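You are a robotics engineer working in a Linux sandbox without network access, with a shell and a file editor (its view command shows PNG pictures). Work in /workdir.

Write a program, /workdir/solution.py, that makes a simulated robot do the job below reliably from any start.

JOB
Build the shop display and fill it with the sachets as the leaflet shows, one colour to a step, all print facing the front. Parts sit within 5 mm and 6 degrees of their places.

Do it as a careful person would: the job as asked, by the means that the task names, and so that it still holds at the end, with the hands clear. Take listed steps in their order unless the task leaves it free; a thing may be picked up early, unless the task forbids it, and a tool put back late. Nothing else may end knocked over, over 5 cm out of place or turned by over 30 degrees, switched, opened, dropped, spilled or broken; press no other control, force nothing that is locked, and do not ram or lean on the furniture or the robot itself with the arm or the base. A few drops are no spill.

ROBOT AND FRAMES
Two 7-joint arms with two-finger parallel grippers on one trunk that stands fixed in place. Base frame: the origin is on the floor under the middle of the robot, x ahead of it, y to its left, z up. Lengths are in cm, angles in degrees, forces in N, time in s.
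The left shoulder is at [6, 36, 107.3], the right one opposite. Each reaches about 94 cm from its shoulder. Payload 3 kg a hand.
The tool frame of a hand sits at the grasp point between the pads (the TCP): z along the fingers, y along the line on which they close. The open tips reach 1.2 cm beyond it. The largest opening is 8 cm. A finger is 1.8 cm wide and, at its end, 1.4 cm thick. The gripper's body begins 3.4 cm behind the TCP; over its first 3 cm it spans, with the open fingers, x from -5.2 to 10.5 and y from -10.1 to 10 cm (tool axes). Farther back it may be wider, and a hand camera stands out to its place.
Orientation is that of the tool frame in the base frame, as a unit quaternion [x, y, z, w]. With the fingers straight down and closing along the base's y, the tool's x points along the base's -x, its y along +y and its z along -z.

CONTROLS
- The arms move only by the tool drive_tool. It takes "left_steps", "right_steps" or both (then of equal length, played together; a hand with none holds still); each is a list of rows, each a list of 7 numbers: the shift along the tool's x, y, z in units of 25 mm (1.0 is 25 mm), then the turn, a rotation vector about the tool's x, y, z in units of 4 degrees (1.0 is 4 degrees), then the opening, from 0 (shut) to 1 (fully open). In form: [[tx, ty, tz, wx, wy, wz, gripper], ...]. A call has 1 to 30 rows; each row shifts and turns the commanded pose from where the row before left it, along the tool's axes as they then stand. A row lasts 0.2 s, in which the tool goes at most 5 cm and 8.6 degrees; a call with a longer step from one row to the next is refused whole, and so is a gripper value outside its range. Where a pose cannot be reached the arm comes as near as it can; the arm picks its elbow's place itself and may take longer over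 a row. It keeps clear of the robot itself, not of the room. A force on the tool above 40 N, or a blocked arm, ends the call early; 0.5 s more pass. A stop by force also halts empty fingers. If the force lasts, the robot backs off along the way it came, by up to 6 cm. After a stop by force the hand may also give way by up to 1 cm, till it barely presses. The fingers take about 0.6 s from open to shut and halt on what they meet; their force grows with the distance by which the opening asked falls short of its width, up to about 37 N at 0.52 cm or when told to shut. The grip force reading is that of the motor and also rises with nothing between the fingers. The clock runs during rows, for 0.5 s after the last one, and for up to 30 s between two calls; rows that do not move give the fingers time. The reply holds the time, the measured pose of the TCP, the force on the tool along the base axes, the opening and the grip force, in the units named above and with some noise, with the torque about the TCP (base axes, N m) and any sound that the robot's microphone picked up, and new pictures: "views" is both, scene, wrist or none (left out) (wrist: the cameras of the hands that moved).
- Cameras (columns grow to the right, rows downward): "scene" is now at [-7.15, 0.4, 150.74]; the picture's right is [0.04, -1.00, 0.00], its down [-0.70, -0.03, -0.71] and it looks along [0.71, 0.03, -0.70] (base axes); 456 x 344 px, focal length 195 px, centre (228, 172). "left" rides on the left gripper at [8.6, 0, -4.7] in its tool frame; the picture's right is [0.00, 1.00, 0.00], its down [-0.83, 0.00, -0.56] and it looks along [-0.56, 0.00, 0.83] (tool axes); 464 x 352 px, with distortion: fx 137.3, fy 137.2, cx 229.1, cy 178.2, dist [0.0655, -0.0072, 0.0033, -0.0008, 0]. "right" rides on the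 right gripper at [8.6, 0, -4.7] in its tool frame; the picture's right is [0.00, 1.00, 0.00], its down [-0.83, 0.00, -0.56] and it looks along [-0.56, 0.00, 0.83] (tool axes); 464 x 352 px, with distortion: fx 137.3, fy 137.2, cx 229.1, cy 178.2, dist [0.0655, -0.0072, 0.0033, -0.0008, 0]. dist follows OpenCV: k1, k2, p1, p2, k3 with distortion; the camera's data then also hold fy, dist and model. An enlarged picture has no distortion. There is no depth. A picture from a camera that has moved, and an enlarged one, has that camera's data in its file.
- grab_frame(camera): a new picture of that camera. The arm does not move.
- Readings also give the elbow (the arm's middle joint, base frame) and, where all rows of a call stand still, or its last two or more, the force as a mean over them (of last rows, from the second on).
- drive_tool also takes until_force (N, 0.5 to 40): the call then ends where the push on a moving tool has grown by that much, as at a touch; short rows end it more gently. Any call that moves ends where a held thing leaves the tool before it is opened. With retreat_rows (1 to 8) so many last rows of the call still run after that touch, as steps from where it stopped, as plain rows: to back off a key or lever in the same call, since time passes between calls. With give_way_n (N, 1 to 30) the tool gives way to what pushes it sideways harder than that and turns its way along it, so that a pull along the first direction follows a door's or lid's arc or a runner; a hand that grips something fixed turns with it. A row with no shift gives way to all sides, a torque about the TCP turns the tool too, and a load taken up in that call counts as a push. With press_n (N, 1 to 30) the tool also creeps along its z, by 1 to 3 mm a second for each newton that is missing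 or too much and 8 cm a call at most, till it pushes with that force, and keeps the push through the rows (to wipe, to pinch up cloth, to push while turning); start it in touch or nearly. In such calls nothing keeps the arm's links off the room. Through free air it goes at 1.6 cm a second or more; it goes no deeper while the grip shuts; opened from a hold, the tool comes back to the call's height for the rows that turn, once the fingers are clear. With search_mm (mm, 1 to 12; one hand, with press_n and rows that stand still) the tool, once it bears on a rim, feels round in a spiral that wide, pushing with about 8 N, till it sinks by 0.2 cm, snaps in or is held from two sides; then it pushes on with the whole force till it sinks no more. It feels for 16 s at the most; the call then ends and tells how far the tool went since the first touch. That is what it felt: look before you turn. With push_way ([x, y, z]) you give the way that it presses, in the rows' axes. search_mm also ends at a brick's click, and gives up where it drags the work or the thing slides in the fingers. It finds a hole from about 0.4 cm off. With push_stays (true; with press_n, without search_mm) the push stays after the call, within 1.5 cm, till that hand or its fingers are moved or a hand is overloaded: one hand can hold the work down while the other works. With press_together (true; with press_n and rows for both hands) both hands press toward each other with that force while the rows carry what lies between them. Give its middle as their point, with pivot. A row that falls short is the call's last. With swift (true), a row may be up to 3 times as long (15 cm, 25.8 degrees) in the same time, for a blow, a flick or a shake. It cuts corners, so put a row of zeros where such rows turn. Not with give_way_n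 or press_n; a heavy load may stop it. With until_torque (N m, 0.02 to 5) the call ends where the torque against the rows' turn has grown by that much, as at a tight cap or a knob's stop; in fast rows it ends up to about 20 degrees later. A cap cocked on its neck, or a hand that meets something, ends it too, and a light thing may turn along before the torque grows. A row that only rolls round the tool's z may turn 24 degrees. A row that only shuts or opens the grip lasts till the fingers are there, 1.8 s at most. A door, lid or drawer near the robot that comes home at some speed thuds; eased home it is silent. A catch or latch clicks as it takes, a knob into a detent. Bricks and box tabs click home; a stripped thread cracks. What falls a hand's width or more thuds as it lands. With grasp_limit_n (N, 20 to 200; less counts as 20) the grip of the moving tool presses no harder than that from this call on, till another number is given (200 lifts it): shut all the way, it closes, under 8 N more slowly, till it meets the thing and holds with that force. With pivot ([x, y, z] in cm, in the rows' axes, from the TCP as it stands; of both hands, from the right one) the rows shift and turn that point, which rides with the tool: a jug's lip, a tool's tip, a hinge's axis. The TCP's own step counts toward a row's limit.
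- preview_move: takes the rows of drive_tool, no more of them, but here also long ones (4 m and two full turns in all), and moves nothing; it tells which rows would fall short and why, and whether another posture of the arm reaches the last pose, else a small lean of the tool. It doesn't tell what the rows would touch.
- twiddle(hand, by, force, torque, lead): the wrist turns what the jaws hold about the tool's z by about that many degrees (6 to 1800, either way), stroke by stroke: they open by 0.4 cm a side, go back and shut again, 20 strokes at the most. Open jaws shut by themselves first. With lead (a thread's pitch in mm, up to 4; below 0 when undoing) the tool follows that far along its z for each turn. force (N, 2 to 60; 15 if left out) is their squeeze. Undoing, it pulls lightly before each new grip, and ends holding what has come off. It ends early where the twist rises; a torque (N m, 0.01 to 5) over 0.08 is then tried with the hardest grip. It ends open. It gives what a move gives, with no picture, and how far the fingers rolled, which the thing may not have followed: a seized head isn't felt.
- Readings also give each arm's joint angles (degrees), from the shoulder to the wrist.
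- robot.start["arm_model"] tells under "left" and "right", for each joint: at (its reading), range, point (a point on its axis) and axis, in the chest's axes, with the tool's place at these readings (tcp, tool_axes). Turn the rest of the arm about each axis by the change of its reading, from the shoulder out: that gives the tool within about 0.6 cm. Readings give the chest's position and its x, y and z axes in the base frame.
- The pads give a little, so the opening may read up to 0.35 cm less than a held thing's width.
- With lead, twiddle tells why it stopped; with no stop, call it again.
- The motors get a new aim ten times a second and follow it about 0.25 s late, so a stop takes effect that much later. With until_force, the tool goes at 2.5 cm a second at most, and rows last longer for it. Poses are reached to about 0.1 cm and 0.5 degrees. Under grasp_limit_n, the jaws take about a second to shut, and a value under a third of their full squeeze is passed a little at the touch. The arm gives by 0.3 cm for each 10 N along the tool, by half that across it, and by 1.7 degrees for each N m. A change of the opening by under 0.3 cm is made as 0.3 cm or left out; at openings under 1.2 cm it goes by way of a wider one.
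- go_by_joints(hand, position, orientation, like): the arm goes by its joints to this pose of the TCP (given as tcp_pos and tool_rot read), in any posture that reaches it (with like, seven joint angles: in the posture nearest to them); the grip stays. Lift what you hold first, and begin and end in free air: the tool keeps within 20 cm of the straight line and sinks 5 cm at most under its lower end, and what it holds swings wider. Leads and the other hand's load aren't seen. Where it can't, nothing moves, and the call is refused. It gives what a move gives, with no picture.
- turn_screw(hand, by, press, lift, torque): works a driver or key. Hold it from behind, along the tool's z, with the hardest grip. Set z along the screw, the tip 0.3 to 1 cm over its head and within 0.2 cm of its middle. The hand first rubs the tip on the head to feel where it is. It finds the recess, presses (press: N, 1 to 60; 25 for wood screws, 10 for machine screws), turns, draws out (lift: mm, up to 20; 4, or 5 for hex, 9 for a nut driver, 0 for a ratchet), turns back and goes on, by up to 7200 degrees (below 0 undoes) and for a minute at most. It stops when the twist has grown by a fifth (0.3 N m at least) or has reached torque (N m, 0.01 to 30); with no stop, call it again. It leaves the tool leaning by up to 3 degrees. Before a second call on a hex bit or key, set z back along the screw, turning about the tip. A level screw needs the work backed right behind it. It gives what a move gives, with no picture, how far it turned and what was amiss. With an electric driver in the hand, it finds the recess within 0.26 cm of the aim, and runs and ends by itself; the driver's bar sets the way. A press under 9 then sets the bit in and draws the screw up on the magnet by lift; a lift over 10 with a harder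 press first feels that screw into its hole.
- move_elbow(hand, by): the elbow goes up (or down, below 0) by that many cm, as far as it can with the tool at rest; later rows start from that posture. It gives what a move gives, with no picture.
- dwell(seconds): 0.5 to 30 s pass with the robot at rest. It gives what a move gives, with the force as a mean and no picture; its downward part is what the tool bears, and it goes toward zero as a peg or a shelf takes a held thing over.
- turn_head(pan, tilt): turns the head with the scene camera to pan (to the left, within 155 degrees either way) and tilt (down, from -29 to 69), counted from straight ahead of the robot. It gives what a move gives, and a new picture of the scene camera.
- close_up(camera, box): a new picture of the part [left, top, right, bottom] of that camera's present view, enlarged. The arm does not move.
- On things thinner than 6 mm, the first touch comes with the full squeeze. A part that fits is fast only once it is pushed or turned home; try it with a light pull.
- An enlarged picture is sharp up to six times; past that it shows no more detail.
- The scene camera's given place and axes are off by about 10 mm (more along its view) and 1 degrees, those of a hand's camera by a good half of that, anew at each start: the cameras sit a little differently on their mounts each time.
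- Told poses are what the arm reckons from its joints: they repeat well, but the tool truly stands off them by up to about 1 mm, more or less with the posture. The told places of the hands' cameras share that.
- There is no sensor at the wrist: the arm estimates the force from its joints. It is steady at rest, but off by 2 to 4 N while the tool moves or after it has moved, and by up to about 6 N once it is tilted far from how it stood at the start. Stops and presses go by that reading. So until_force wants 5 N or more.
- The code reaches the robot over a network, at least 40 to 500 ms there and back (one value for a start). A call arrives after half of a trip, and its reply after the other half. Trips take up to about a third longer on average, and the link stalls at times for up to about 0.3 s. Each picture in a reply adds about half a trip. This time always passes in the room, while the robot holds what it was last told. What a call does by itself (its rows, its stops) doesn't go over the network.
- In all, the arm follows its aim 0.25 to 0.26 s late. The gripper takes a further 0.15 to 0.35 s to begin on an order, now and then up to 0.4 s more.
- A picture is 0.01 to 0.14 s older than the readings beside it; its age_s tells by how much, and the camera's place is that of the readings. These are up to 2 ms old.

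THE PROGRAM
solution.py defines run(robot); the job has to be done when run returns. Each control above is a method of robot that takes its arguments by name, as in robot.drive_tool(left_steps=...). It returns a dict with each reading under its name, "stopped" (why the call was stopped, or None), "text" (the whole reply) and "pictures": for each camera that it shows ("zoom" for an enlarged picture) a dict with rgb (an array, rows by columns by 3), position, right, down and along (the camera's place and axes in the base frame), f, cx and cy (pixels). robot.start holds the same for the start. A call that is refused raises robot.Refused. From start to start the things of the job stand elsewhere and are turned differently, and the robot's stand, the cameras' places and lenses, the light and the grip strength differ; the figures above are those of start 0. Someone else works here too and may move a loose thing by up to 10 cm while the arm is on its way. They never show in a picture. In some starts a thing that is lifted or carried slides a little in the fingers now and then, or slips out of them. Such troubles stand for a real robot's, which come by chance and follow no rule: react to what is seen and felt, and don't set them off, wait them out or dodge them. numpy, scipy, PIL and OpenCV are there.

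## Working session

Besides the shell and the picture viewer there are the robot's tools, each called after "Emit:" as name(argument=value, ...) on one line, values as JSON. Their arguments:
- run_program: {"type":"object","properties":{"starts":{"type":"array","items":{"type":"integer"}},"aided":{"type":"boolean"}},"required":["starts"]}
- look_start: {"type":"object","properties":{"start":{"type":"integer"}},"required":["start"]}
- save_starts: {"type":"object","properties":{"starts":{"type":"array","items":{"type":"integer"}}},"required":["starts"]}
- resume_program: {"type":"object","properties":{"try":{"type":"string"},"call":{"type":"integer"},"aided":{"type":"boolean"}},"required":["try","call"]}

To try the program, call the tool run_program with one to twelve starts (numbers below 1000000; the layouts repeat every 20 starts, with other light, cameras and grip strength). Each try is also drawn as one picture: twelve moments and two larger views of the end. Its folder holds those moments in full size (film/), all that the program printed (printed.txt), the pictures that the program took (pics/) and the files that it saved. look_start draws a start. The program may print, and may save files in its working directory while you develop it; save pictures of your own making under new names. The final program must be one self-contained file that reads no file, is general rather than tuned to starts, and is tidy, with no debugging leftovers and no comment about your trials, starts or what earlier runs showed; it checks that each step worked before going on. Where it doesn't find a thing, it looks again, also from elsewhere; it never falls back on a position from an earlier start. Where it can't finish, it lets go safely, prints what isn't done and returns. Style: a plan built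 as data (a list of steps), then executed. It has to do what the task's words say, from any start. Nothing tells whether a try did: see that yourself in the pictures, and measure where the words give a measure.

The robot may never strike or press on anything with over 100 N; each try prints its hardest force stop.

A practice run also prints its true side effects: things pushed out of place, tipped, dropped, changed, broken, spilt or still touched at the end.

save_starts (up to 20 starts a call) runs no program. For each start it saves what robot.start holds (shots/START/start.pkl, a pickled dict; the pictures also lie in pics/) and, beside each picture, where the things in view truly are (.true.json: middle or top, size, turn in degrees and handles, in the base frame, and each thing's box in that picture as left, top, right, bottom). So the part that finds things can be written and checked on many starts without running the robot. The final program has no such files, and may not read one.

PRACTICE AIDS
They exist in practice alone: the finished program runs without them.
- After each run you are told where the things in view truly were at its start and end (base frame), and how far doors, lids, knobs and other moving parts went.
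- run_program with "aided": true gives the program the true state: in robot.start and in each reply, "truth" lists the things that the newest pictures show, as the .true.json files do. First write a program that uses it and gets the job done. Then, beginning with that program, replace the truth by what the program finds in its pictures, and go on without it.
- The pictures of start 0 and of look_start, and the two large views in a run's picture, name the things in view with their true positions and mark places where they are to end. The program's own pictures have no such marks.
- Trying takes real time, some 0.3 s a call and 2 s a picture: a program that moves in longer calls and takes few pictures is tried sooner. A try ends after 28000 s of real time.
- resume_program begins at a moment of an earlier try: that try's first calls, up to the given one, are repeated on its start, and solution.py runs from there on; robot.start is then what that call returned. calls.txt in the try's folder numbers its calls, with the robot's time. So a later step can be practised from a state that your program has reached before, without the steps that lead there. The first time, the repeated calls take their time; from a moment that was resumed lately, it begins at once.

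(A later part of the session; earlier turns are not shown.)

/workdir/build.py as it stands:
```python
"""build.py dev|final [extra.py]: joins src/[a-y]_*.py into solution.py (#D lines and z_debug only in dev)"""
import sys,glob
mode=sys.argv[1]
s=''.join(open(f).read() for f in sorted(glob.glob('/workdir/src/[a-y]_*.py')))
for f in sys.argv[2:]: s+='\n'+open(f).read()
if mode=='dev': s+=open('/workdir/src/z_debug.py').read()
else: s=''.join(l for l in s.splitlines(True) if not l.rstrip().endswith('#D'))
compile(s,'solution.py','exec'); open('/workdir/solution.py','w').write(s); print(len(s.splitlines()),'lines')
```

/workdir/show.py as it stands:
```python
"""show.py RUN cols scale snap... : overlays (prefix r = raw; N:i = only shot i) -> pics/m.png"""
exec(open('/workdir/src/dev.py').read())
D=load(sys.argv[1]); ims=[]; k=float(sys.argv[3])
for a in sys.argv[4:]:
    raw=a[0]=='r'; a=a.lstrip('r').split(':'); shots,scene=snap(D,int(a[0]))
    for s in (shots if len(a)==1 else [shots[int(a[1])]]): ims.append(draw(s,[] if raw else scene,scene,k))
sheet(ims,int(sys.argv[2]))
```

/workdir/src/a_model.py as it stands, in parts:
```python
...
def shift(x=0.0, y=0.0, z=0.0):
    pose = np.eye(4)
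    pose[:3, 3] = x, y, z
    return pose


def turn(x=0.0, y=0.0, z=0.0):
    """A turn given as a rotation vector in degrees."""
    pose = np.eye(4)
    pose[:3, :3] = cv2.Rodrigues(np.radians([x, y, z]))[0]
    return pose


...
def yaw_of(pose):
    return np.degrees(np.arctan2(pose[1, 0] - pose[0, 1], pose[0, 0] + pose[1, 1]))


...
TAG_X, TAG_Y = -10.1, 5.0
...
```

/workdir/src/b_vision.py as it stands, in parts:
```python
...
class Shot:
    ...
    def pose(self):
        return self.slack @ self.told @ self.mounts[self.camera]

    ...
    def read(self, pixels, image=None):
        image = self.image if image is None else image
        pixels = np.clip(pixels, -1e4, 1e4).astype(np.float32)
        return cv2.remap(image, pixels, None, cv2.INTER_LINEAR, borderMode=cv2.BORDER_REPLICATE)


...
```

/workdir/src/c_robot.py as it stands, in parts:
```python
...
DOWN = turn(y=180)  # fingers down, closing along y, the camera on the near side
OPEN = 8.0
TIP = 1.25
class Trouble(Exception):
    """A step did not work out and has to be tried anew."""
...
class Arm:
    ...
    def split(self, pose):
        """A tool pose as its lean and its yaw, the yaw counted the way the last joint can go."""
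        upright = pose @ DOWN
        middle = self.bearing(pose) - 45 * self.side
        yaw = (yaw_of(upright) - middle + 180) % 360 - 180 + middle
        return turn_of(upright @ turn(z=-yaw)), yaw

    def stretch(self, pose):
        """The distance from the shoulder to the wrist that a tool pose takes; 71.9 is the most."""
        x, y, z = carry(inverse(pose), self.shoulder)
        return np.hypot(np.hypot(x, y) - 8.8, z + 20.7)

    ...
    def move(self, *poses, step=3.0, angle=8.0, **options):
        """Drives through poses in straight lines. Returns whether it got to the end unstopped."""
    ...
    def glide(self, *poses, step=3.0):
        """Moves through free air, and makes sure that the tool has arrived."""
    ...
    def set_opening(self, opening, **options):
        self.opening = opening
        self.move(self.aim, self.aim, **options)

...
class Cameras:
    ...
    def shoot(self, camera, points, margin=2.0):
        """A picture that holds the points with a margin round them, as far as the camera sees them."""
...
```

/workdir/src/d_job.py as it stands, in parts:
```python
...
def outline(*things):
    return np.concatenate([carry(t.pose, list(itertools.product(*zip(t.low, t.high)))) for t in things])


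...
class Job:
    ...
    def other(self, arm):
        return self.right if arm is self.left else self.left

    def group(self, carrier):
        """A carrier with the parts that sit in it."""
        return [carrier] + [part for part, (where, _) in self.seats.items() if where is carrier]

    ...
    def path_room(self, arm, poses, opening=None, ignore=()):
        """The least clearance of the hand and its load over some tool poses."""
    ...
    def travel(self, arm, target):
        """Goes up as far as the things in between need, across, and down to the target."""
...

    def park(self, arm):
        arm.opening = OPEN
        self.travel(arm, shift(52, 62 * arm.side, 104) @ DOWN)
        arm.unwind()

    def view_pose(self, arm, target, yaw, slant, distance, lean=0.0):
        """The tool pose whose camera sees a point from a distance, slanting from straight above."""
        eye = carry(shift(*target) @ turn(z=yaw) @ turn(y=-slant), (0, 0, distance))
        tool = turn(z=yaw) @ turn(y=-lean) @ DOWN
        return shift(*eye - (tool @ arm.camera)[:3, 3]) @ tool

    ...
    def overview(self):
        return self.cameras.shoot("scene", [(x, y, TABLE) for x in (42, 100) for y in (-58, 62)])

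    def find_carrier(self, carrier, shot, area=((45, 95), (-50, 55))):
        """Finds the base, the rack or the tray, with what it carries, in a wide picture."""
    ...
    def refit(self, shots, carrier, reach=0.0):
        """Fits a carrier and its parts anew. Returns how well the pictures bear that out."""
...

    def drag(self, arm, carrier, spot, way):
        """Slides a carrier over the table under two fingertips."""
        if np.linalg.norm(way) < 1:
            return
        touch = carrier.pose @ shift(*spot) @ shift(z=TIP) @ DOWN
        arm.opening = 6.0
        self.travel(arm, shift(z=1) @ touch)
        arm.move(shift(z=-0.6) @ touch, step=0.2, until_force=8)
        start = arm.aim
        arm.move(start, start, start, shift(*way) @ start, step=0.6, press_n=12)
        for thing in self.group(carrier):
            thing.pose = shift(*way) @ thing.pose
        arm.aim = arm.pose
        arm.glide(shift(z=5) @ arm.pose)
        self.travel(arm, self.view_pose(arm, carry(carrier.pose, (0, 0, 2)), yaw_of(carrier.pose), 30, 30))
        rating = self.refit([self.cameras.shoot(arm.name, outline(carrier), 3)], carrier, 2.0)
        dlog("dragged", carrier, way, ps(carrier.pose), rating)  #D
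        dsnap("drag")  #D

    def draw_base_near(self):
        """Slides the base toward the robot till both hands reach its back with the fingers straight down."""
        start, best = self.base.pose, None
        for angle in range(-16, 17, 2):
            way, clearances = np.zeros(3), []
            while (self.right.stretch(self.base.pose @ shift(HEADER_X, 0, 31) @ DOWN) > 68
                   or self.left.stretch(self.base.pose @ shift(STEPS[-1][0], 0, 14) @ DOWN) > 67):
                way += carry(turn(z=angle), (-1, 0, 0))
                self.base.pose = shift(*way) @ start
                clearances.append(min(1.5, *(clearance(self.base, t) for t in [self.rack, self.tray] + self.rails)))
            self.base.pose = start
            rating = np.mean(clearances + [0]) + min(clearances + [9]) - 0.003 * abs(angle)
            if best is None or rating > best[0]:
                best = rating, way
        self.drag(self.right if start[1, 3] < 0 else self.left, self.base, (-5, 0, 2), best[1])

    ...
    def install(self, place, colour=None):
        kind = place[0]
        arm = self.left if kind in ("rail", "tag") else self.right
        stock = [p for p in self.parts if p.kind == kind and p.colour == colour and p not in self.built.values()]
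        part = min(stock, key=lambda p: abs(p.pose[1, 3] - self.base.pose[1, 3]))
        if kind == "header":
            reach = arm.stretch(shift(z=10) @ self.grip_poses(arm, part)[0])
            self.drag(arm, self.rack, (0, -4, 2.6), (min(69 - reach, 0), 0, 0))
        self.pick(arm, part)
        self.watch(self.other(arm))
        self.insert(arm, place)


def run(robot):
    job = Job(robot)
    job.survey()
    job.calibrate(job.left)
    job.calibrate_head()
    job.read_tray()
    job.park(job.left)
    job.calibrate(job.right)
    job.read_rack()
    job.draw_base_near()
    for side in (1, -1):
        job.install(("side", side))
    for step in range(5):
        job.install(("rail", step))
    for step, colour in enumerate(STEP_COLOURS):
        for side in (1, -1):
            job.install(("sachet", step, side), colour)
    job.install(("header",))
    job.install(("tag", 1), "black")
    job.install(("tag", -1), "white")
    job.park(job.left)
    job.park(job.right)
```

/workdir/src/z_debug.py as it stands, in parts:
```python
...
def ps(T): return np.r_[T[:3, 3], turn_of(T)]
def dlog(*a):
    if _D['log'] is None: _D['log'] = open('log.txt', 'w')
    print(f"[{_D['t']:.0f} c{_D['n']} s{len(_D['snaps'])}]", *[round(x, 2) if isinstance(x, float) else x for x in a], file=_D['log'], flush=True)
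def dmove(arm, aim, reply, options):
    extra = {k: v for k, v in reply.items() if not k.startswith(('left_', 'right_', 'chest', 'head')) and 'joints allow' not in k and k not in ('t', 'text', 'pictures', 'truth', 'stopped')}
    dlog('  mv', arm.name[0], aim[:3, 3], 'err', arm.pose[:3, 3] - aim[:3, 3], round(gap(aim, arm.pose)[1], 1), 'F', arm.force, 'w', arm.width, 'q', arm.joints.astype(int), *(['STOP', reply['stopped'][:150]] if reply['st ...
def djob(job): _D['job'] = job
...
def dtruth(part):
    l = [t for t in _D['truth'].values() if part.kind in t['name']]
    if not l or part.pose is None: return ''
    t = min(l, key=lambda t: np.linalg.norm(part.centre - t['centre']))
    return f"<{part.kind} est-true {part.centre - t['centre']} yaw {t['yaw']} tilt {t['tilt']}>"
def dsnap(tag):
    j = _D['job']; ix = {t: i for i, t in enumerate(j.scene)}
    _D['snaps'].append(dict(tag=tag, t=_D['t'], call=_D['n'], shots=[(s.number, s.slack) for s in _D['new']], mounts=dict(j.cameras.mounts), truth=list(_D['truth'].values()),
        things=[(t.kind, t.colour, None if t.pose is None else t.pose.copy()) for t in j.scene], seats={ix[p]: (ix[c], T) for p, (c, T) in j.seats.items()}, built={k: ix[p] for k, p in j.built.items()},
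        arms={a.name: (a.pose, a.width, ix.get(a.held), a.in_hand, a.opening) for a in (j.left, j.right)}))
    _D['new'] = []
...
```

Emit:
run_program(starts=[1], aided=true)

```text
start 1: the program ran to its end; ended at 131 s after 86 calls; force stops 0; side effects: display side0 is still touched; picture: runs/010_start1/film.png
truly, at the start (base frame, cm): display base middle [70.9, 3.0, 73.0], turned -87.0 degrees; stepped side middle [66.3, -35.3, 79.0], turned -90.0 degrees; stepped side middle [66.3, -39.7, 79.0], turned -90.0 degrees; pocket rail middle [73.7, 41.2, 74.0], turned -2.0 degrees; pocket rail middle [73.5, 36.2, 74.0], turned -2.0 degrees; pocket rail middle [73.3, 31.2, 74.0], turned -2.0 degrees; pocket rail middle [73.2, 26.2, 74.0], turned -2.0 degrees; pocket rail middle [73.0, 21.2, 74.0], turned -2.0 degrees; moringa sachet middle [68.3, -26.4, 77.8], turned -90.0 degrees; moringa sachet middle [61.1, -17.0, 77.8], turned -90.0 degrees; roselle sachet middle [71.9, -26.4, 77.8], turned -90.0 degrees; roselle sachet middle [64.7, -17.0, 77.8], turned -90.0 degrees; lemongrass sachet middle [57.5, -17.0, 77.8], turned -90.0 degrees; lemongrass sachet middle [64.7, -26.4, 77.8], turned -90.0 degrees; blue pea sachet middle [61.1, -26.4, 77.8], turned -90.0 degrees; blue pea sachet middle [71.9, -17.0, 77.8], turned -90.0 degrees
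truly, at the end (base frame, cm): display base middle [70.7, 3.0, 73.0], turned -87.0 degrees; stepped side middle [61.5, 12.3, 81.6], turned -87.0 degrees; stepped side middle [66.3, -39.7, 79.0], turned -90.0 degrees; pocket rail middle [73.7, 41.2, 74.0], turned -2.0 degrees; pocket rail middle [73.5, 36.2, 74.0], turned -2.0 degrees; pocket rail middle [73.3, 31.2, 74.0], turned -2.0 degrees; pocket rail middle [73.2, 26.2, 74.0], turned -2.0 degrees; pocket rail middle [73.0, 21.2, 74.0], turned -2.0 degrees; moringa sachet middle [68.3, -26.4, 77.8], turned -90.0 degrees; moringa sachet middle [61.1, -17.0, 77.8], turned -90.0 degrees; roselle sachet middle [71.9, -26.4, 77.8], turned -90.0 degrees; roselle sachet middle [64.7, -17.0, 77.8], turned -90.0 degrees; lemongrass sachet middle [57.5, -17.0, 77.8], turned -90.0 degrees; lemongrass sachet middle [64.7, -26.4, 77.8], turned -90.0 degrees; blue pea sachet middle [61.1, -26.4, 77.8], turned -90.0 degrees; blue pea sachet middle [71.9, -17.0, 77.8], turned -90.0 degrees
Traceback (most recent call last):
  File "solution.py", line 1147, in run
    try: _run(_Robot(robot))
         ~~~~^^^^^^^^^^^^^^^
  File "solution.py", line 1093, in run
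    job.install(("side", side))
    ~~~~~~~~~~~^^^^^^^^^^^^^^^^
  File "solution.py", line 1079, in install
    self.insert(arm, place)
    ~~~~~~~~~~~^^^^^^^^^^^^
  File "solution.py", line 1057, in insert
    raise Trouble(f"the {part} does not go into its slot")
<run_path>.Trouble: the side does not go into its slot
```

```bash
cd /workdir && grep -v "  mv" runs/010_start1/log.txt | cut -c1-330 | head -16; grep -n "" runs/010_start1/log.txt | sed -n 22,42p | cut -c1-250; python3 show.py 010_start1 3 1.1 4 5 6 7
```

```text
[8 c7 s0] survey [ 0.06 -0.31  0.6  -0.68 -0.08  0.19] [(array([72.83,  2.86, 72.  ,  0.  ,  0.  ,  2.56]), 1.0), (array([ 66.64, -21.81,  72.  ,   0.  ,   0.  ,  -0.21]), 0.91), (array([72.41, 31.26, 72.  ,  0.  ,  0.  , -2.35]), 0.8)]
[24 c15 s1] calib left [-0.1  -0.39  0.75 -0.58  0.56 -0.27] [70.88  3.03 72.    0.    0.    2.84] [1.0, 0.87, 1.0, 0.99]
[33 c21 s2] tray [70.25 31.3  72.    0.    0.   -2.01] 0.79 [(array([73.45, 36.17, 72.6 ,  0.  ,  0.  , 87.98]), 0.95), (array([73.06, 26.15, 72.6 ,  0.  ,  0.  , 88.14]), 0.85), (array([73.26, 31.17, 72.6 ,  0.  ,  0.  , 87.91]), 0.88), (array([72.87, 21.23, 72.6 ,  0.  ,  0.  , 87.85]), 0.93), (array([73.64, 41.16, 72.6 ,  0. 
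[51 c30 s3] calib right [ 0.15 -0.42  0.48 -0.36 -0.78  0.07] [71.05  2.9  72.    0.    0.    2.57] [0.99, 0.88, 0.99, 1.0]
[56 c34 s4] rack [ 65.02 -21.81  72.     0.     0.    -0.28] 0.86 ['yellow', 'orange', 'green', 'blue', 'red', 'yellow', 'orange', 'green', 'blue', 'red'] 1.8506219 [0.86, 0.91, 0.93, 0.93, 0.98, 0.97, 0.99, 0.84, 0.88, 0.63, 0.96, 0.74, 0.62, 0.98]
[74 c40 s5] dragged base [-11.   0.   0.] [60.18  2.45 72.    0.    0.    2.81] 0.17
[78 c42 s6] look side 0.87 <side est-true [-0.08  0.01  0.05] yaw -90.0 tilt 0>
[95 c52 s7] inhand [ 0.1   0.05  0.1  -0.07  0.01  0.02] [0.32, 0.43, 0.38] <side est-true [-0.16  0.07 -0.16] yaw -87.0 tilt 0> <base est-true [-10.54  -0.5    0.  ] yaw -87.0 tilt 0>
[100 c54 s8] entry side 0.09 [-0.02  0.02  0.03] [-0.7 -0.4  1.7]
[102 c59 s8] inhand [-0.   -0.02  0.   -0.11  0.37  0.08] [0.29, 0.41, 0.35] <side est-true [-0.17 -0.05 -0.12] yaw -87.0 tilt 0> <base est-true [-10.51  -0.51   0.  ] yaw -87.0 tilt 0>
[107 c61 s9] entry side 0.09 [-0.03  0.    0.04] [-1.   0.4  0. ]
[110 c66 s9] inhand [ 0.01  0.01  0.02 -0.03  0.46 -0.04] [0.32, 0.43, 0.34] <side est-true [-0.17  0.05 -0.16] yaw -87.0 tilt 0> <base est-true [-10.48  -0.5    0.  ] yaw -87.0 tilt 0>
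[115 c68 s10] entry side 0.13 [-0.04 -0.03  0.03] [-0.5  0.1  0.4]
[117 c73 s10] inhand [-0.01  0.    0.   -0.01  0.19 -0.01] [0.41, 0.34, 0.15] <side est-true [-0.13  0.   -0.14] yaw -87.0 tilt 0> <base est-true [-10.45  -0.5    0.  ] yaw -87.0 tilt 0>
[122 c75 s11] entry side 0.13 [-0.05  0.05  0.03] [-0.1 -2.   1.8]
[124 c80 s11] inhand [-0.02 -0.    0.    0.06  0.14 -0.02] [0.4, 0.45, 0.28] <side est-true [-0.12  0.07 -0.12] yaw -87.0 tilt 0> <base est-true [-10.41  -0.5    0.  ] yaw -87.0 tilt 0>
22:[64 c35 s5]   mv l [66.06  2.67 76.25] err [-0.11  0.01 -0.03] 0.3 F [-0.6  2.1 -0.9] w 5.99 q [  6  53  26  90 -31  43  49]
23:[66 c36 s5]   mv l [66.06  2.67 74.65] err [-0.09 -0.04  0.56] 0.2 F [0.3 1.1 1.4] w 5.99 q [  7  54  25  89 -31  42  49] STOP stopped in row 8 (left hand): the force on the tool changed by as much as was asked; the commanded pose now lies on the 
24:[71 c37 s5]   mv l [54.97  2.63 75.21] err [-0.05 -0.09 -1.89] 0.2 F [ 0.3 -0.3  0.8] w 5.99 q [  9  45  23 112 -34  29  59]
25:[72 c38 s5]   mv l [54.92  2.54 78.32] err [-0.01  0.09  0.04] 0.0 F [ 0.2  0.4 -0.9] w 5.99 q [  6  38  26 115 -31  33  57]
26:[74 c39 s5]   mv l [53.63  2.6  95.16] err [-0.05  0.03 -0.02] 0.2 F [ 0.1 -1.  -0.4] w 5.99 q [ -3  18  39 118 -15  48  47]
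27:[74 c40 s5] dragged base [-11.   0.   0.] [60.18  2.45 72.    0.    0.    2.81] 0.17
28:[78 c41 s6]   mv r [ 69.34 -35.41  86.2 ] err [-0.09  0.04  0.02] 0.2 F [-0.6 -0.7  1.4] w 2.16 q [-35  33  35 116 -38  28  27]
29:[78 c42 s6] look side 0.87 <side est-true [-0.08  0.01  0.05] yaw -90.0 tilt 0>
30:[79 c43 s7]   mv r [ 69.32 -35.3   85.2 ] err [-0.01  0.03 -0.03] 0.3 F [-0.9  0.1  0.6] w 2.16 q [-33  34  33 115 -40  28  28]
31:[82 c44 s7]   mv r [ 69.32 -35.3   81.2 ] err [ 0.02 -0.05  0.03] 0.3 F [-0.1  0.1  1.8] w 2.16 q [-30  39  29 114 -43  24  31]
32:[83 c45 s7]   mv r [ 69.32 -35.3   81.2 ] err [ 0.02 -0.05  0.04] 0.3 F [-0.1  0.3  2. ] w 0.59 q [-30  39  29 114 -43  24  30]
33:[84 c46 s7]   mv r [ 69.32 -35.29  83.4 ] err [ 0.01 -0.05  0.04] 0.3 F [-1.9  0.5 -1.1] w 0.59 q [-31  36  31 114 -41  26  29]
34:[88 c47 s7]   mv l [44.62 20.46 97.58] err [ 0.03 -0.02 -0.01] 0.2 F [-0.7  0.9  1.3] w 8.01 q [  2 -21  22 160  43  24 -62]
35:[94 c48 s7]   mv r [64.32 12.47 83.64] err [ 0.03  0.05 -0.03] 0.2 F [-0.7 -0.3  1.5] w 0.59 q [ 16  56  33  78 -47  48  62]
36:[95 c49 s7]   mv r [64.32 12.47 83.64] err [ 0.03  0.01 -0.05] 0.2 F [-0.8 -0.7  1. ] w 0.59 q [ 16  56  33  78 -47  48  62]
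37:[95 c52 s7] inhand [ 0.1   0.05  0.1  -0.07  0.01  0.02] [0.32, 0.43, 0.38] <side est-true [-0.16  0.07 -0.16] yaw -87.0 tilt 0> <base est-true [-10.54  -0.5    0.  ] yaw -87.0 tilt 0>
38:[97 c53 s8]   mv r [64.48 12.48 83.27] err [ 0.02  0.01 -0.04] 0.2 F [-0.3 -0.4  0.5] w 0.59 q [ 16  57  34  76 -45  51  60]
39:[100 c54 s8]   mv r [64.36 12.49 82.09] err [ 0.2  -0.03  0.56] 0.4 F [-0.7 -0.4  1.7] w 0.59 q [ 16  57  33  77 -47  49  62] STOP stopped in row 13 (right hand): the force on the tool changed by as much as was asked; the commanded pose now lies o
40:[100 c54 s8] entry side 0.09 [-0.02  0.02  0.03] [-0.7 -0.4  1.7]
41:[101 c55 s8]   mv r [64.56 12.46 83.74] err [ 0.04  0.   -0.07] 0.1 F [ 0.2  0.4 -1.6] w 0.59 q [ 16  56  33  77 -46  49  62]
42:[102 c56 s8]   mv r [64.38 12.47 83.76] err [ 0.06  0.04 -0.13] 0.3 F [-0.8  0.4  0.9] w 0.59 q [ 16  55  33  78 -46  48  62]
```

View /workdir/pics/m.png

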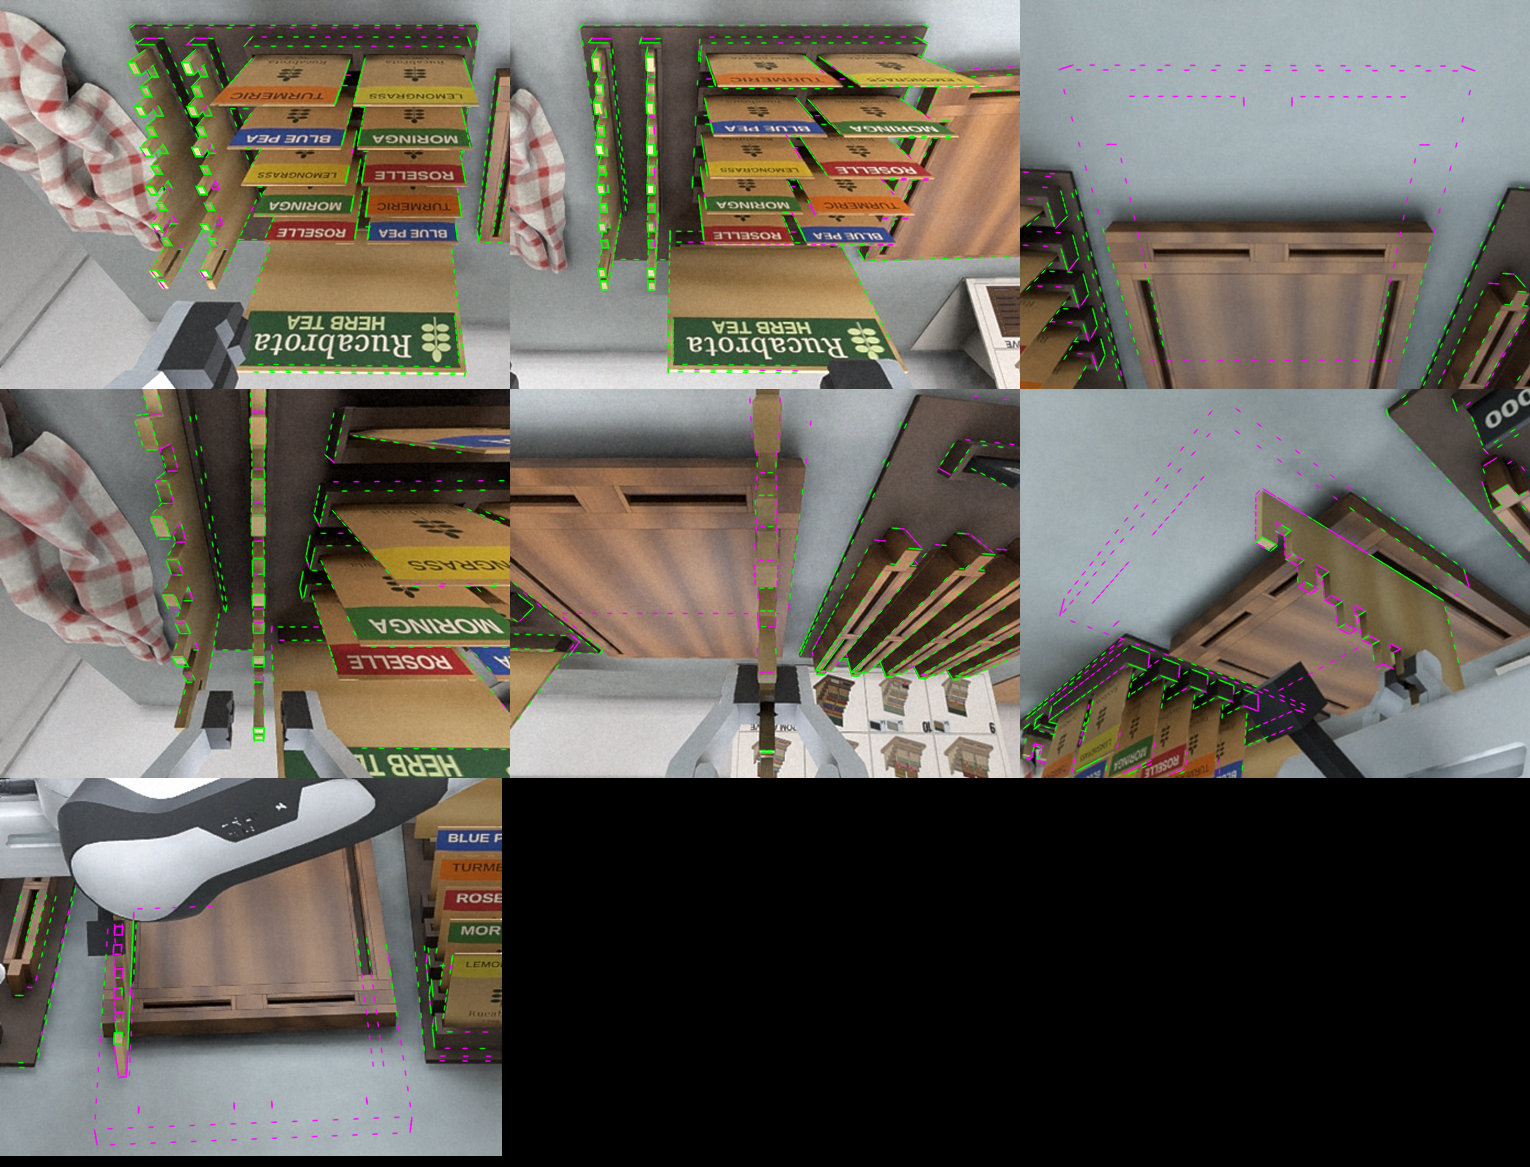

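```bash
cd /workdir && grep -l press_n runs/*/calls.txt src/*.py; grep -n -B6 -A6 press_n src/meas*.py src/t1.py | cut -c1-220 | head -60; grep -h press_n runs/00*/calls.txt | cut -c1-300; sed -n 23p runs/010_start1/log.txt | cut -c100-500
```

```text
src/d_job.py
4  25  89 -31  42  49] STOP stopped in row 8 (left hand): the force on the tool changed by as much as was asked; the commanded pose now lies on the row's line, as far along as th EXTRA {'stopped in row 8 (left hand)': "the force on the tool changed by as much as was asked; the commanded pose now lies on the row's line, as far along as the tool got"}
```

```bash
cd /workdir && ls runs/ runs/008_start*/ ; for d in runs/00[3458]*; do echo $d; grep -n -i "press" $d/printed.txt $d/*.py 2>/dev/null | cut -c1-260 | head -8; done; sed -n 36,38p runs/010_start1/calls.txt | cut -c1-400
```

```text
runs/:
002_start1
003_start0
004_start0
004_start1
004_start2
004_start3
004_start4
004_start5
004_start6
004_start7
004_start8
004_start9
005_start10
005_start11
005_start13
005_start17
005_start18
006_start0
007_start0
008_start0
009_start1
010_start1

runs/008_start0/:
calls.txt
film
film.png
pics
printed.txt
solution.py
runs/003_start0
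runs/004_start0
runs/004_start1
runs/004_start2
runs/004_start3
runs/004_start4
runs/004_start5
runs/004_start6
runs/004_start7
runs/004_start8
runs/004_start9
runs/005_start10
runs/005_start11
runs/005_start13
runs/005_start17
runs/005_start18
runs/008_start0
36 66.3 s drive_tool
37 71.2 s drive_tool
38 72.4 s drive_tool
```

```bash
cd /workdir && grep -n "press_n" runs/*/solution.py | grep -v "^runs/0\(09\|10\)" | cut -c1-260; f=$(grep -l press_n runs/00*/solution.py | head -1); grep -n -B5 -A3 press_n $f | cut -c1-220 | tail -30; tail -12 $(dirname $f)/printed.txt | cut -c1-250
```

```text
runs/007_start0/solution.py:69:    r=robot.drive_tool(right_steps=[[0]*6+[.7]]*3+[[.16,0,0,0,0,0,.7]]*20,press_n=12); b.last=r; print(r['text'])
64-    b.move('right',[52,2.7,95],DOWN)
65-    b.g['right']=0.7
66-    b.move('right',[70,2.7,95],DOWN)
67-    b.move('right',[70,2.7,77],DOWN)
68-    r=b.move('right',[70,2.7,74],DOWN,step=.2,until_force=6)
69:    r=robot.drive_tool(right_steps=[[0]*6+[.7]]*3+[[.16,0,0,0,0,0,.7]]*20,press_n=12); b.last=r; print(r['text'])
70-    b.move('right',[60,2.7,90],DOWN)
71-    r=robot.grab_frame(camera='right')
72-    print([t['name'] for t in r['truth']] if isinstance(r['truth'],list) else r['truth'])
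right_joint angles: [-113.9, -59.6, 142.3, 89.5, 45.8, 46.4, 10.1]
right_elbow: [23.01, -10.11, 117.71]
right joints allow a turn about the tool's z of: [110.0, -230.0]
chest position: [-0.03, 0.01, 107.3]
chest axes: [[1.0, 0.0, 0.0001], [0.0, 1.0, 0.0], [-0.0001, 0.0, 1.0]]
head pan, tilt: [2.4, 44.4]
right to [60.   2.7 90. ] err [-0.4   0.01 -1.06] [ 0.23  0.57 -0.11] None [-0.2, 0.6, -0.4] 45.7
['display base', 'stepped side', 'stepped side', 'pocket rail', 'pocket rail', 'pocket rail', 'pocket rail', 'pocket rail', 'moringa sachet', 'moringa sachet', 'roselle sachet', 'roselle sachet', 'lemongrass sachet', 'lemongrass sachet', 'blue pea sa
right to [ 50 -12 100] err [ 0.14 -0.06  0.11] [0.   0.46 0.34] None [-0.2, 0.4, -0.6] 48.1
right hand would fall short: row 3, 4 (row 3: joint 1 at its end (1 is at the shoulder); short by 0.9 cm and 0.0 degrees; no clear posture reaches the last pose from here; it does with the tool turned by [0.0, -30.0, 0.0] degrees about the base axes)
left to [64.6 30.  85.3] err [ 0.02  0.1  -0.05] [0.11 0.23 0.  ] None [0.9, -0.5, 1.8] 50.7
['display base', 'stepped side', 'stepped side', 'pocket rail', 'pocket rail', 'pocket rail', 'pocket rail', 'pocket rail', 'moringa sachet', 'moringa sachet', 'roselle sachet', 'roselle sachet', 'lemongrass sachet', 'lemongrass sachet', 'blue pea sa
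```

```bash
cd /workdir && grep -n -A14 "70.   2.7 74\|\[70.  *2.7 74" runs/007_start0/printed.txt | grep -v "^[0-9]*-left" | cut -c1-330; sed -n 24p runs/010_start1/log.txt
```

```text
37:right to [70.   2.7 74. ] err [-0.01  0.03  1.35] [ 0.11  0.   -0.34] stopped in row 11 (right hand): the force on the tool changed by as much as was asked; the commanded pose now lies on the row's line, as far along as the tool got [0.0, 0.4, 0.6] 39.0
38-t: 44.2
47-right_tcp_pos: [62.64, 2.74, 75.32]
48-right_tool_rot: [0.003, 1.0, 0.001, 0.008]
49-right_wrist_force: [11.3, -0.7, 15.5]
50-right_wrist_torque: [-0.18, 0.28, 0.33]
51-right_width: 5.59
[71 c37 s5]   mv l [54.97  2.63 75.21] err [-0.05 -0.09 -1.89] 0.2 F [ 0.3 -0.3  0.8] w 5.99 q [  9  45  23 112 -34  29  59]
```

```bash
cd /workdir && python3 - <<'E'
p='src/d_job.py'; s=open(p).read()
a=s.index("    def drag(self, arm, carrier, spot, way):"); b=s.index("    def draw_base_near(self):")
s=s[:a]+'''    def locate(self, arm, carrier):
        """Makes sure of where a carrier stands; if it is not there, searches the table for it."""
        for attempt in range(4):
            target = self.view_pose(arm, carrier.centre, yaw_of(carrier.pose) - 15 * attempt * arm.side, 35, 36, 10)
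            while arm.stretch(target) > 68 or self.path_room(arm, [target]) < 1.5:
                target = shift(-1, 0, 0.3) @ target
            self.travel(arm, target)
            rating = self.refit([self.cameras.shoot(arm.name, outline(carrier), 3)], carrier, 1.5)
            dlog("locate", carrier, ps(carrier.pose), rating, dtruth(carrier))  #D
            dsnap("locate")  #D
            if rating > 0.6:
                return
            for each in (arm, self.other(arm)):
                self.park(each)
            self.find_carrier(carrier, self.overview())
        raise Trouble(f"the {carrier} is not to be found")

    def slide(self, arm, carrier, place):
        """Slides the base (by fingertips set in its front slots) or the rack (by an empty holder)."""
        for _ in range(4):
            way = place - carrier.pose[:3, 3]
            if np.linalg.norm(way) < 1.5:
                return
            if carrier is self.base:
                arm.opening = OPEN
                touch = carrier.pose @ shift(TAG_X, 0, 1.6) @ turn(y=-28) @ shift(0.9, 0, TIP) @ DOWN
                self.travel(arm, shift(-1, 0, 3) @ touch)
                arm.move(shift(z=1) @ touch, shift(z=-0.4) @ touch, step=0.3, until_force=8)
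                arm.move(*[arm.aim] * 6, shift(*way) @ arm.aim, step=0.7, press_n=10, push_way=(-arm.aim[2, :3]).tolist())
                arm.aim = arm.pose
                arm.glide(shift(-1, 0, 3) @ arm.pose)
            else:
                arm.opening = 7.0
                touch = carrier.pose @ shift(-5.4, -4.5, 2.9) @ turn(z=90) @ DOWN
                self.travel(arm, shift(z=2) @ touch)
                arm.move(touch, step=0.5, until_force=8)
                arm.set_opening(0.0)
                arm.move(shift(*way) @ arm.aim, step=0.7)
                arm.set_opening(7.0)
                arm.glide(shift(z=3) @ arm.aim)
            for thing in self.group(carrier):
                thing.pose = shift(*way) @ thing.pose
            self.locate(arm, carrier)
        raise Trouble(f"the {carrier} does not slide")

'''+s[b:]
s=s.replace("self.drag(self.right if start[1, 3] < 0 else self.left, self.base, (-5, 0, 2), best[1])","self.slide(self.left, self.base, start[:3, 3] + best[1])")
s=s.replace("self.drag(arm, self.rack, (0, -4, 2.6), (min(69 - reach, 0), 0, 0))","self.slide(arm, self.rack, self.rack.pose[:3, 3] + (min(68 - reach, 0), 0, 0))")
s=s.replace('''    def park(self, arm):
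        arm.opening = OPEN
''','''    def park(self, arm):
''')
s=s.replace('''    job.draw_base_near()
''','''    homes = job.base.pose[:3, 3], job.rack.pose[:3, 3]
    job.draw_base_near()
''').replace('''    job.install(("tag", 1), "black")
''','''    job.slide(job.right, job.rack, homes[1])
    job.park(job.right)
    job.slide(job.left, job.base, homes[0])
    job.install(("tag", 1), "black")
''')
open(p,'w').write(s)
p='src/z_debug.py'; s=open(p).read()
s=s.replace("'chest', 'head'))","'chest', 'head', 'stopped'))").replace("reply['stopped'][:150]","reply['stopped'].split(';')[0][11:150].replace('the force on the tool changed by as much as was asked', 'touch')")
open(p,'w').write(s)
E
python3 build.py dev
```

```text
1184 lines
```

Emit:
run_program(starts=[1], aided=true)

```text
start 1: the program ran to its end; ended at 368 s after 246 calls; force stops 0; side effects: shop moringa0 is still touched; picture: runs/011_start1/film.png
truly, at the start (base frame, cm): display base middle [70.9, 3.0, 73.0], turned -87.0 degrees; stepped side middle [66.3, -35.3, 79.0], turned -90.0 degrees; stepped side middle [66.3, -39.7, 79.0], turned -90.0 degrees; pocket rail middle [73.7, 41.2, 74.0], turned -2.0 degrees; pocket rail middle [73.5, 36.2, 74.0], turned -2.0 degrees; pocket rail middle [73.3, 31.2, 74.0], turned -2.0 degrees; pocket rail middle [73.2, 26.2, 74.0], turned -2.0 degrees; pocket rail middle [73.0, 21.2, 74.0], turned -2.0 degrees; moringa sachet middle [68.3, -26.4, 77.8], turned -90.0 degrees; moringa sachet middle [61.1, -17.0, 77.8], turned -90.0 degrees; roselle sachet middle [71.9, -26.4, 77.8], turned -90.0 degrees; roselle sachet middle [64.7, -17.0, 77.8], turned -90.0 degrees; lemongrass sachet middle [57.5, -17.0, 77.8], turned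 -90.0 degrees; lemongrass sachet middle [64.7, -26.4, 77.8], turned -90.0 degrees; blue pea sachet middle [61.1, -26.4, 77.8], turned -90.0 degrees; blue pea sachet middle [71.9, -17.0, 77.8], turned -90.0 degrees
truly, at the end (base frame, cm): display base middle [60.2, 2.3, 73.0], turned -87.0 degrees; stepped side middle [61.2, 12.2, 79.0], turned -87.0 degrees; stepped side middle [62.1, -7.5, 79.0], turned -87.0 degrees; pocket rail middle [66.3, 2.7, 82.4], turned -87.0 degrees; pocket rail middle [63.3, 2.5, 80.8], turned -87.0 degrees; pocket rail middle [60.3, 2.3, 79.2], turned -87.0 degrees; pocket rail middle [57.3, 2.2, 77.6], turned -87.0 degrees; pocket rail middle [54.4, 2.0, 76.0], turned -87.0 degrees; moringa sachet middle [54.6, -2.9, 83.3], turned -87.0 degrees; moringa sachet middle [54.6, 6.8, 80.4], turned -87.0 degrees; roselle sachet middle [71.9, -26.4, 77.8], turned -90.0 degrees; roselle sachet middle [64.7, -17.0, 77.8], turned -90.0 degrees; lemongrass sachet middle [57.5, -17.0, 77.8], turned -90.0 degrees; lemongrass sachet middle [64.7, -26.4, 77.8], turned -90.0 degrees; blue pea sachet middle [61.1, -26.4, 77.8], turned -90.0 degrees; blue pea sachet middle [71.9, -17.0, 77.8], turned -90.0 degrees
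Traceback (most recent call last):
  File "solution.py", line 1176, in run
    try: _run(_Robot(robot))
         ~~~~^^^^^^^^^^^^^^^
  File "solution.py", line 1124, in run
    job.install(("sachet", step, side), colour)
    ~~~~~~~~~~~^^^^^^^^^^^^^^^^^^^^^^^^^^^^^^^^
  File "solution.py", line 1104, in install
    self.insert(arm, place)
    ~~~~~~~~~~~^^^^^^^^^^^^
  File "solution.py", line 1082, in insert
    raise Trouble(f"the {part} does not go into its slot")
<run_path>.Trouble: the green sachet does not go into its slot
```

```bash
cd /workdir && grep -v "  mv\|mouths" runs/011_start1/log.txt | cut -c1-230 | sed -n 6,70p
```

```text
[77 c41 s5] locate base [60.23  2.4  72.    0.    0.    2.83] 0.99 <base est-true [0.03 0.1  0.  ] yaw -87.0 tilt 0>
[80 c43 s6] look side 0.87 <side est-true [-0.07 -0.06  0.03] yaw -90.0 tilt 0>
[97 c53 s7] inhand [ 0.01 -0.02  0.11 -0.48  0.17  0.05] [0.62, 0.57, 0.47] <side est-true [-0.1  -0.03 -0.16] yaw -87.0 tilt 0> <base est-true [-0.02  0.07  0.  ] yaw -87.0 tilt 0>
[102 c55 s8] entry side 0.68 [-0.05 -0.04  0.  ] [0.5 0.  1.8]
[103 c56 s8] seat [ 0.01 -0.06  0.06 -0.04  0.06 -0.19] [-1.6  0.5  2. ]
[107 c62 s9] placed ('side', 1) [0.68, 0.8, 0.7] [ 1.46  9.81  0.59  0.03 -0.01 -0.04] <side est-true [-0.11 -0.03  0.04] yaw -87.0 tilt 0> <base est-true [0.01 0.01 0.  ] yaw -87.0 tilt 0>
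[112 c64 s9] look side 0.9 <side est-true [-0.06 -0.06  0.03] yaw -90.0 tilt 0>
[124 c72 s10] inhand [-0.01  0.04  0.05  0.01  0.3  -0.19] [0.52, 0.72, 0.56] <side est-true [-0.05 -0.03 -0.14] yaw -87.0 tilt 0> <base est-true [-0.01  0.04  0.  ] yaw -87.0 tilt 0>
[129 c74 s11] entry side 0.7 [-0.07 -0.03 -0.03] [-0.9  0.1  1.6]
[130 c75 s11] seat [ 0.05 -0.03  0.   -0.1  -0.29 -0.14] [ 0.3 -0.2  2.8]
[133 c81 s12] placed ('side', -1) [0.77, 0.89, 0.75] [ 1.48 -9.8   0.6   0.13 -0.   -0.  ] <side est-true [-0.05 -0.02  0.05] yaw -87.0 tilt 0> <base est-true [-0.    0.02  0.  ] yaw -87.0 tilt 0>
[138 c83 s12] look rail 0.9 <rail est-true [-0.16 -0.2   0.  ] yaw -2.0 tilt 0>
[153 c92 s13] inhand [-0.32 -0.08 -0.05 -0.01 -0.23  0.12] [0.75, 0.76, 0.73] <rail est-true [-0.13 -0.24  0.03] yaw -87.0 tilt 1> <base est-true [-0.07 -0.17  0.  ] yaw -87.0 tilt 0>
[157 c94 s14] entry rail 0.56 [-0.06  0.03  0.01] [-0.3 -0.8  0.6]
[158 c95 s14] seat [ 0.04  0.03  0.32 -0.37 -0.41  0.23] [0.6 1.6 7.8]
[162 c101 s15] placed ('rail', 0) [0.53, 0.38, 0.53] [-5.94  0.    2.3  -0.   -0.16 -0.  ] <rail est-true [-0.24  0.02 -0.3 ] yaw -87.0 tilt 0> <base est-true [-0.11  0.11  0.  ] yaw -87.0 tilt 0>
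[166 c103 s15] look rail 0.94 <rail est-true [-0.19 -0.21  0.  ] yaw -2.0 tilt 0>
[178 c111 s16] inhand [-0.1  -0.02  0.01  0.    0.16  0.02] [0.57, 0.66, 0.71] <rail est-true [-0.03 -0.   -0.  ] yaw -87.0 tilt 0> <base est-true [-0.12  0.08  0.  ] yaw -87.0 tilt 0>
[181 c113 s17] entry rail 0.58 [-0.02  0.02  0.01] [1.8 0.6 1. ]
[183 c114 s17] seat [ 0.09 -0.07  0.3   0.14 -0.07  0.23] [-1.1  1.6  5.6]
[187 c120 s18] placed ('rail', 1) [0.56, 0.35, 0.58] [-2.92 -0.07  3.9   0.    0.06  0.02] <rail est-true [-0.09  0.03 -0.3 ] yaw -87.0 tilt 0> <base est-true [-0.08  0.14  0.  ] yaw -87.0 tilt 0>
[191 c122 s18] look rail 0.88 <rail est-true [-0.08 -0.2   0.  ] yaw -2.0 tilt 0>
[202 c130 s19] inhand [-0.02 -0.01 -0.   -0.02  0.1   0.04] [0.59, 0.82, 0.72] <rail est-true [-0.04  0.07 -0.02] yaw -87.0 tilt 0> <base est-true [-0.08  0.1   0.  ] yaw -87.0 tilt 0>
[206 c132 s20] entry rail 0.62 [-0.01 -0.01 -0.02] [ 0.  -0.2  2.2]
[208 c133 s20] seat [ 0.08 -0.09  0.29 -0.2  -0.09  0.1 ] [-1.5  1.9  6.4]
[212 c139 s21] placed ('rail', 2) [0.64, 0.37, 0.47] [ 0.07 -0.04  5.5   0.    0.29  0.03] <rail est-true [-0.11  0.08 -0.3 ] yaw -87.0 tilt 0> <base est-true [-0.1   0.11  0.  ] yaw -87.0 tilt 0>
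[216 c141 s21] look rail 0.95 <rail est-true [-0.1  -0.21  0.  ] yaw -2.0 tilt 0>
[228 c149 s22] inhand [-0.04 -0.04 -0.02 -0.03 -0.02 -0.02] [0.58, 0.74, 0.74] <rail est-true [-0.07  0.07 -0.05] yaw -87.0 tilt 1> <base est-true [-0.13  0.12  0.  ] yaw -87.0 tilt 0>
[232 c151 s23] entry rail 0.56 [ 0.01 -0.01  0.01] [-1.5 -0.2 -0.1]
[233 c152 s23] seat [ 0.11 -0.04  0.27 -0.43 -0.01  0.11] [-2.3  1.3  6.8]
[237 c158 s24] placed ('rail', 3) [0.64, 0.49, 0.84] [ 3.06  0.06  7.09 -0.    0.23 -0.02] <rail est-true [-0.16  0.13 -0.31] yaw -87.0 tilt 0> <base est-true [-0.12  0.12  0.  ] yaw -87.0 tilt 0>
[242 c160 s24] look rail 0.93 <rail est-true [-0.16 -0.21  0.  ] yaw -2.0 tilt 0>
[254 c168 s25] inhand [-0.09 -0.04  0.27 -0.03  0.1  -0.06] [0.58, 0.74, 0.74] <rail est-true [-0.07  0.04 -0.2 ] yaw -87.0 tilt 0> <base est-true [-0.15  0.1   0.  ] yaw -87.0 tilt 0>
[258 c170 s26] entry rail 0.57 [-0.04  0.04 -0.08] [ 2.1 -0.2  3.4]
[260 c171 s26] seat [ 0.08 -0.01  0.13 -0.35 -0.26 -0.05] [ 1.5 -0.1  4. ]
[264 c177 s27] placed ('rail', 4) [0.35, 0.54, 0.82] [ 6.06  0.09  8.7  -0.    0.6  -0.03] <rail est-true [-0.09  0.05 -0.3 ] yaw -87.0 tilt 0> <base est-true [-0.16  0.07  0.  ] yaw -87.0 tilt 0>
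[269 c179 s27] look green sachet 0.71 <sachet est-true [ 0.11 -0.18  0.05] yaw -90.0 tilt 3>
[283 c188 s28] inhand [-0.11 -0.33  0.12  0.02 -0.62  0.  ] [0.13, 0.22, 0.75] <sachet est-true [ 0.37 -0.06 -0.23] yaw -87.0 tilt 0> <base est-true [ 0.17 -0.    0.  ] yaw -87.0 tilt 0>
[290 c190 s29] entry green sachet 0.7 [-0.04  0.01  0.  ] [ 1.1 -1.2  1.9]
[292 c191 s29] seat [ 0.07  0.08  0.33  0.13 -0.17 -0.21] [0.  0.2 7.1]
[296 c197 s30] placed ('sachet', 0, 1) [0.72, 0.9, 0.92] [-5.94  4.73  2.7  -0.01  2.86  0.02] <sachet est-true [ 0.08 -0.08 -0.45] yaw -87.0 tilt 4> <base est-true [ 0.19 -0.02  0.  ] yaw -87.0 tilt 0>
[301 c199 s30] look green sachet 0.86 <sachet est-true [ 0.1  -0.28  0.04] yaw -90.0 tilt 3>
[312 c207 s31] inhand [-0.2   0.05 -0.03  0.02 -0.81  0.15] [0.56, 0.76, 0.67] <sachet est-true [ 0.05 -0.15 -0.06] yaw -87.0 tilt 0> <base est-true [ 0.15 -0.07  0.  ] yaw -87.0 tilt 0>
[319 c209 s32] entry green sachet 0.75 [-0.04  0.02  0.02] [-0.8 -1.5  2.1]
[321 c210 s32] seat [ 0.12  0.02  0.44  0.31 -0.49  0.08] [-1.7 -1.6 10.9]
[324 c215 s32] inhand [-0.01  0.   -0.01  0.01 -0.36 -0.05] [0.8, 0.85, 0.72] <sachet est-true [ 0.06 -0.09 -0.07] yaw -87.0 tilt 1> <base est-true [ 0.15 -0.08  0.  ] yaw -87.0 tilt 0>
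[330 c217 s33] entry green sachet 0.66 [-0.01  0.04  0.03] [-0.4  1.1  2.2]
[332 c218 s33] seat [ 0.06  0.1   0.46  0.52 -0.01  0.08] [-1.3 -2.2  9.4]
[335 c223 s33] inhand [-0.01 -0.01  0.02 -0.04 -0.19  0.  ] [0.88, 0.86, 0.72] <sachet est-true [ 0.02 -0.14 -0.08] yaw -87.0 tilt 0> <base est-true [ 0.16 -0.08  0.  ] yaw -87.0 tilt 0>
[341 c225 s34] entry green sachet 0.71 [-0.07  0.03 -0.04] [ 0.8 -0.4  1.1]
[343 c226 s34] seat [ 0.07  0.09  0.48  0.14 -0.03 -0.09] [-0.7 -0.6  3.8]
[346 c231 s34] inhand [-0.04 -0.   -0.01  0.05  0.26 -0.06] [0.99, 0.92, 0.77] <sachet est-true [ 0.07 -0.16 -0.04] yaw -87.0 tilt 1> <base est-true [ 0.16 -0.08  0.  ] yaw -87.0 tilt 0>
[352 c233 s35] entry green sachet 0.69 [0.05 0.05 0.03] [-0.5  0.7  1.8]
[354 c234 s35] seat [ 0.09  0.08  0.44  0.04 -0.41 -0.05] [-0.5  0.2  7.1]
[357 c239 s35] inhand [ 0.02  0.01 -0.   -0.05 -0.35  0.03] [0.71, 0.89, 0.78] <sachet est-true [ 0.09 -0.16 -0.1 ] yaw -87.0 tilt 0> <base est-true [ 0.15 -0.09  0.  ] yaw -87.0 tilt 0>
[363 c241 s36] entry green sachet 0.67 [-0.01  0.08 -0.02] [-1.4 -0.8  1.5]
[365 c242 s36] seat [ 0.03  0.14  0.5  -0.   -0.11 -0.07] [-0.2 -0.6  2.6]
[368 c244 s36] CRASH Traceback (most recent call last):
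  File "solution.py", line 1176, in run
    try: _run(_Robot(robot))
         ~~~~^^^^^^^^^^^^^^^
  File "solution.py", line 1124, in run
    job.install(("sachet", step, side), colour)
    ~~~~~~~~~~~^^^^^^^^^^^^^^^^^^^^^^^^^^^^^^^^
  File "solution.py", line 1104, in install
```

```bash
cd /workdir && python3 show.py 011_start1 3 1.1 13 27 28 31:0 31:1
```

```text
(no output)
```

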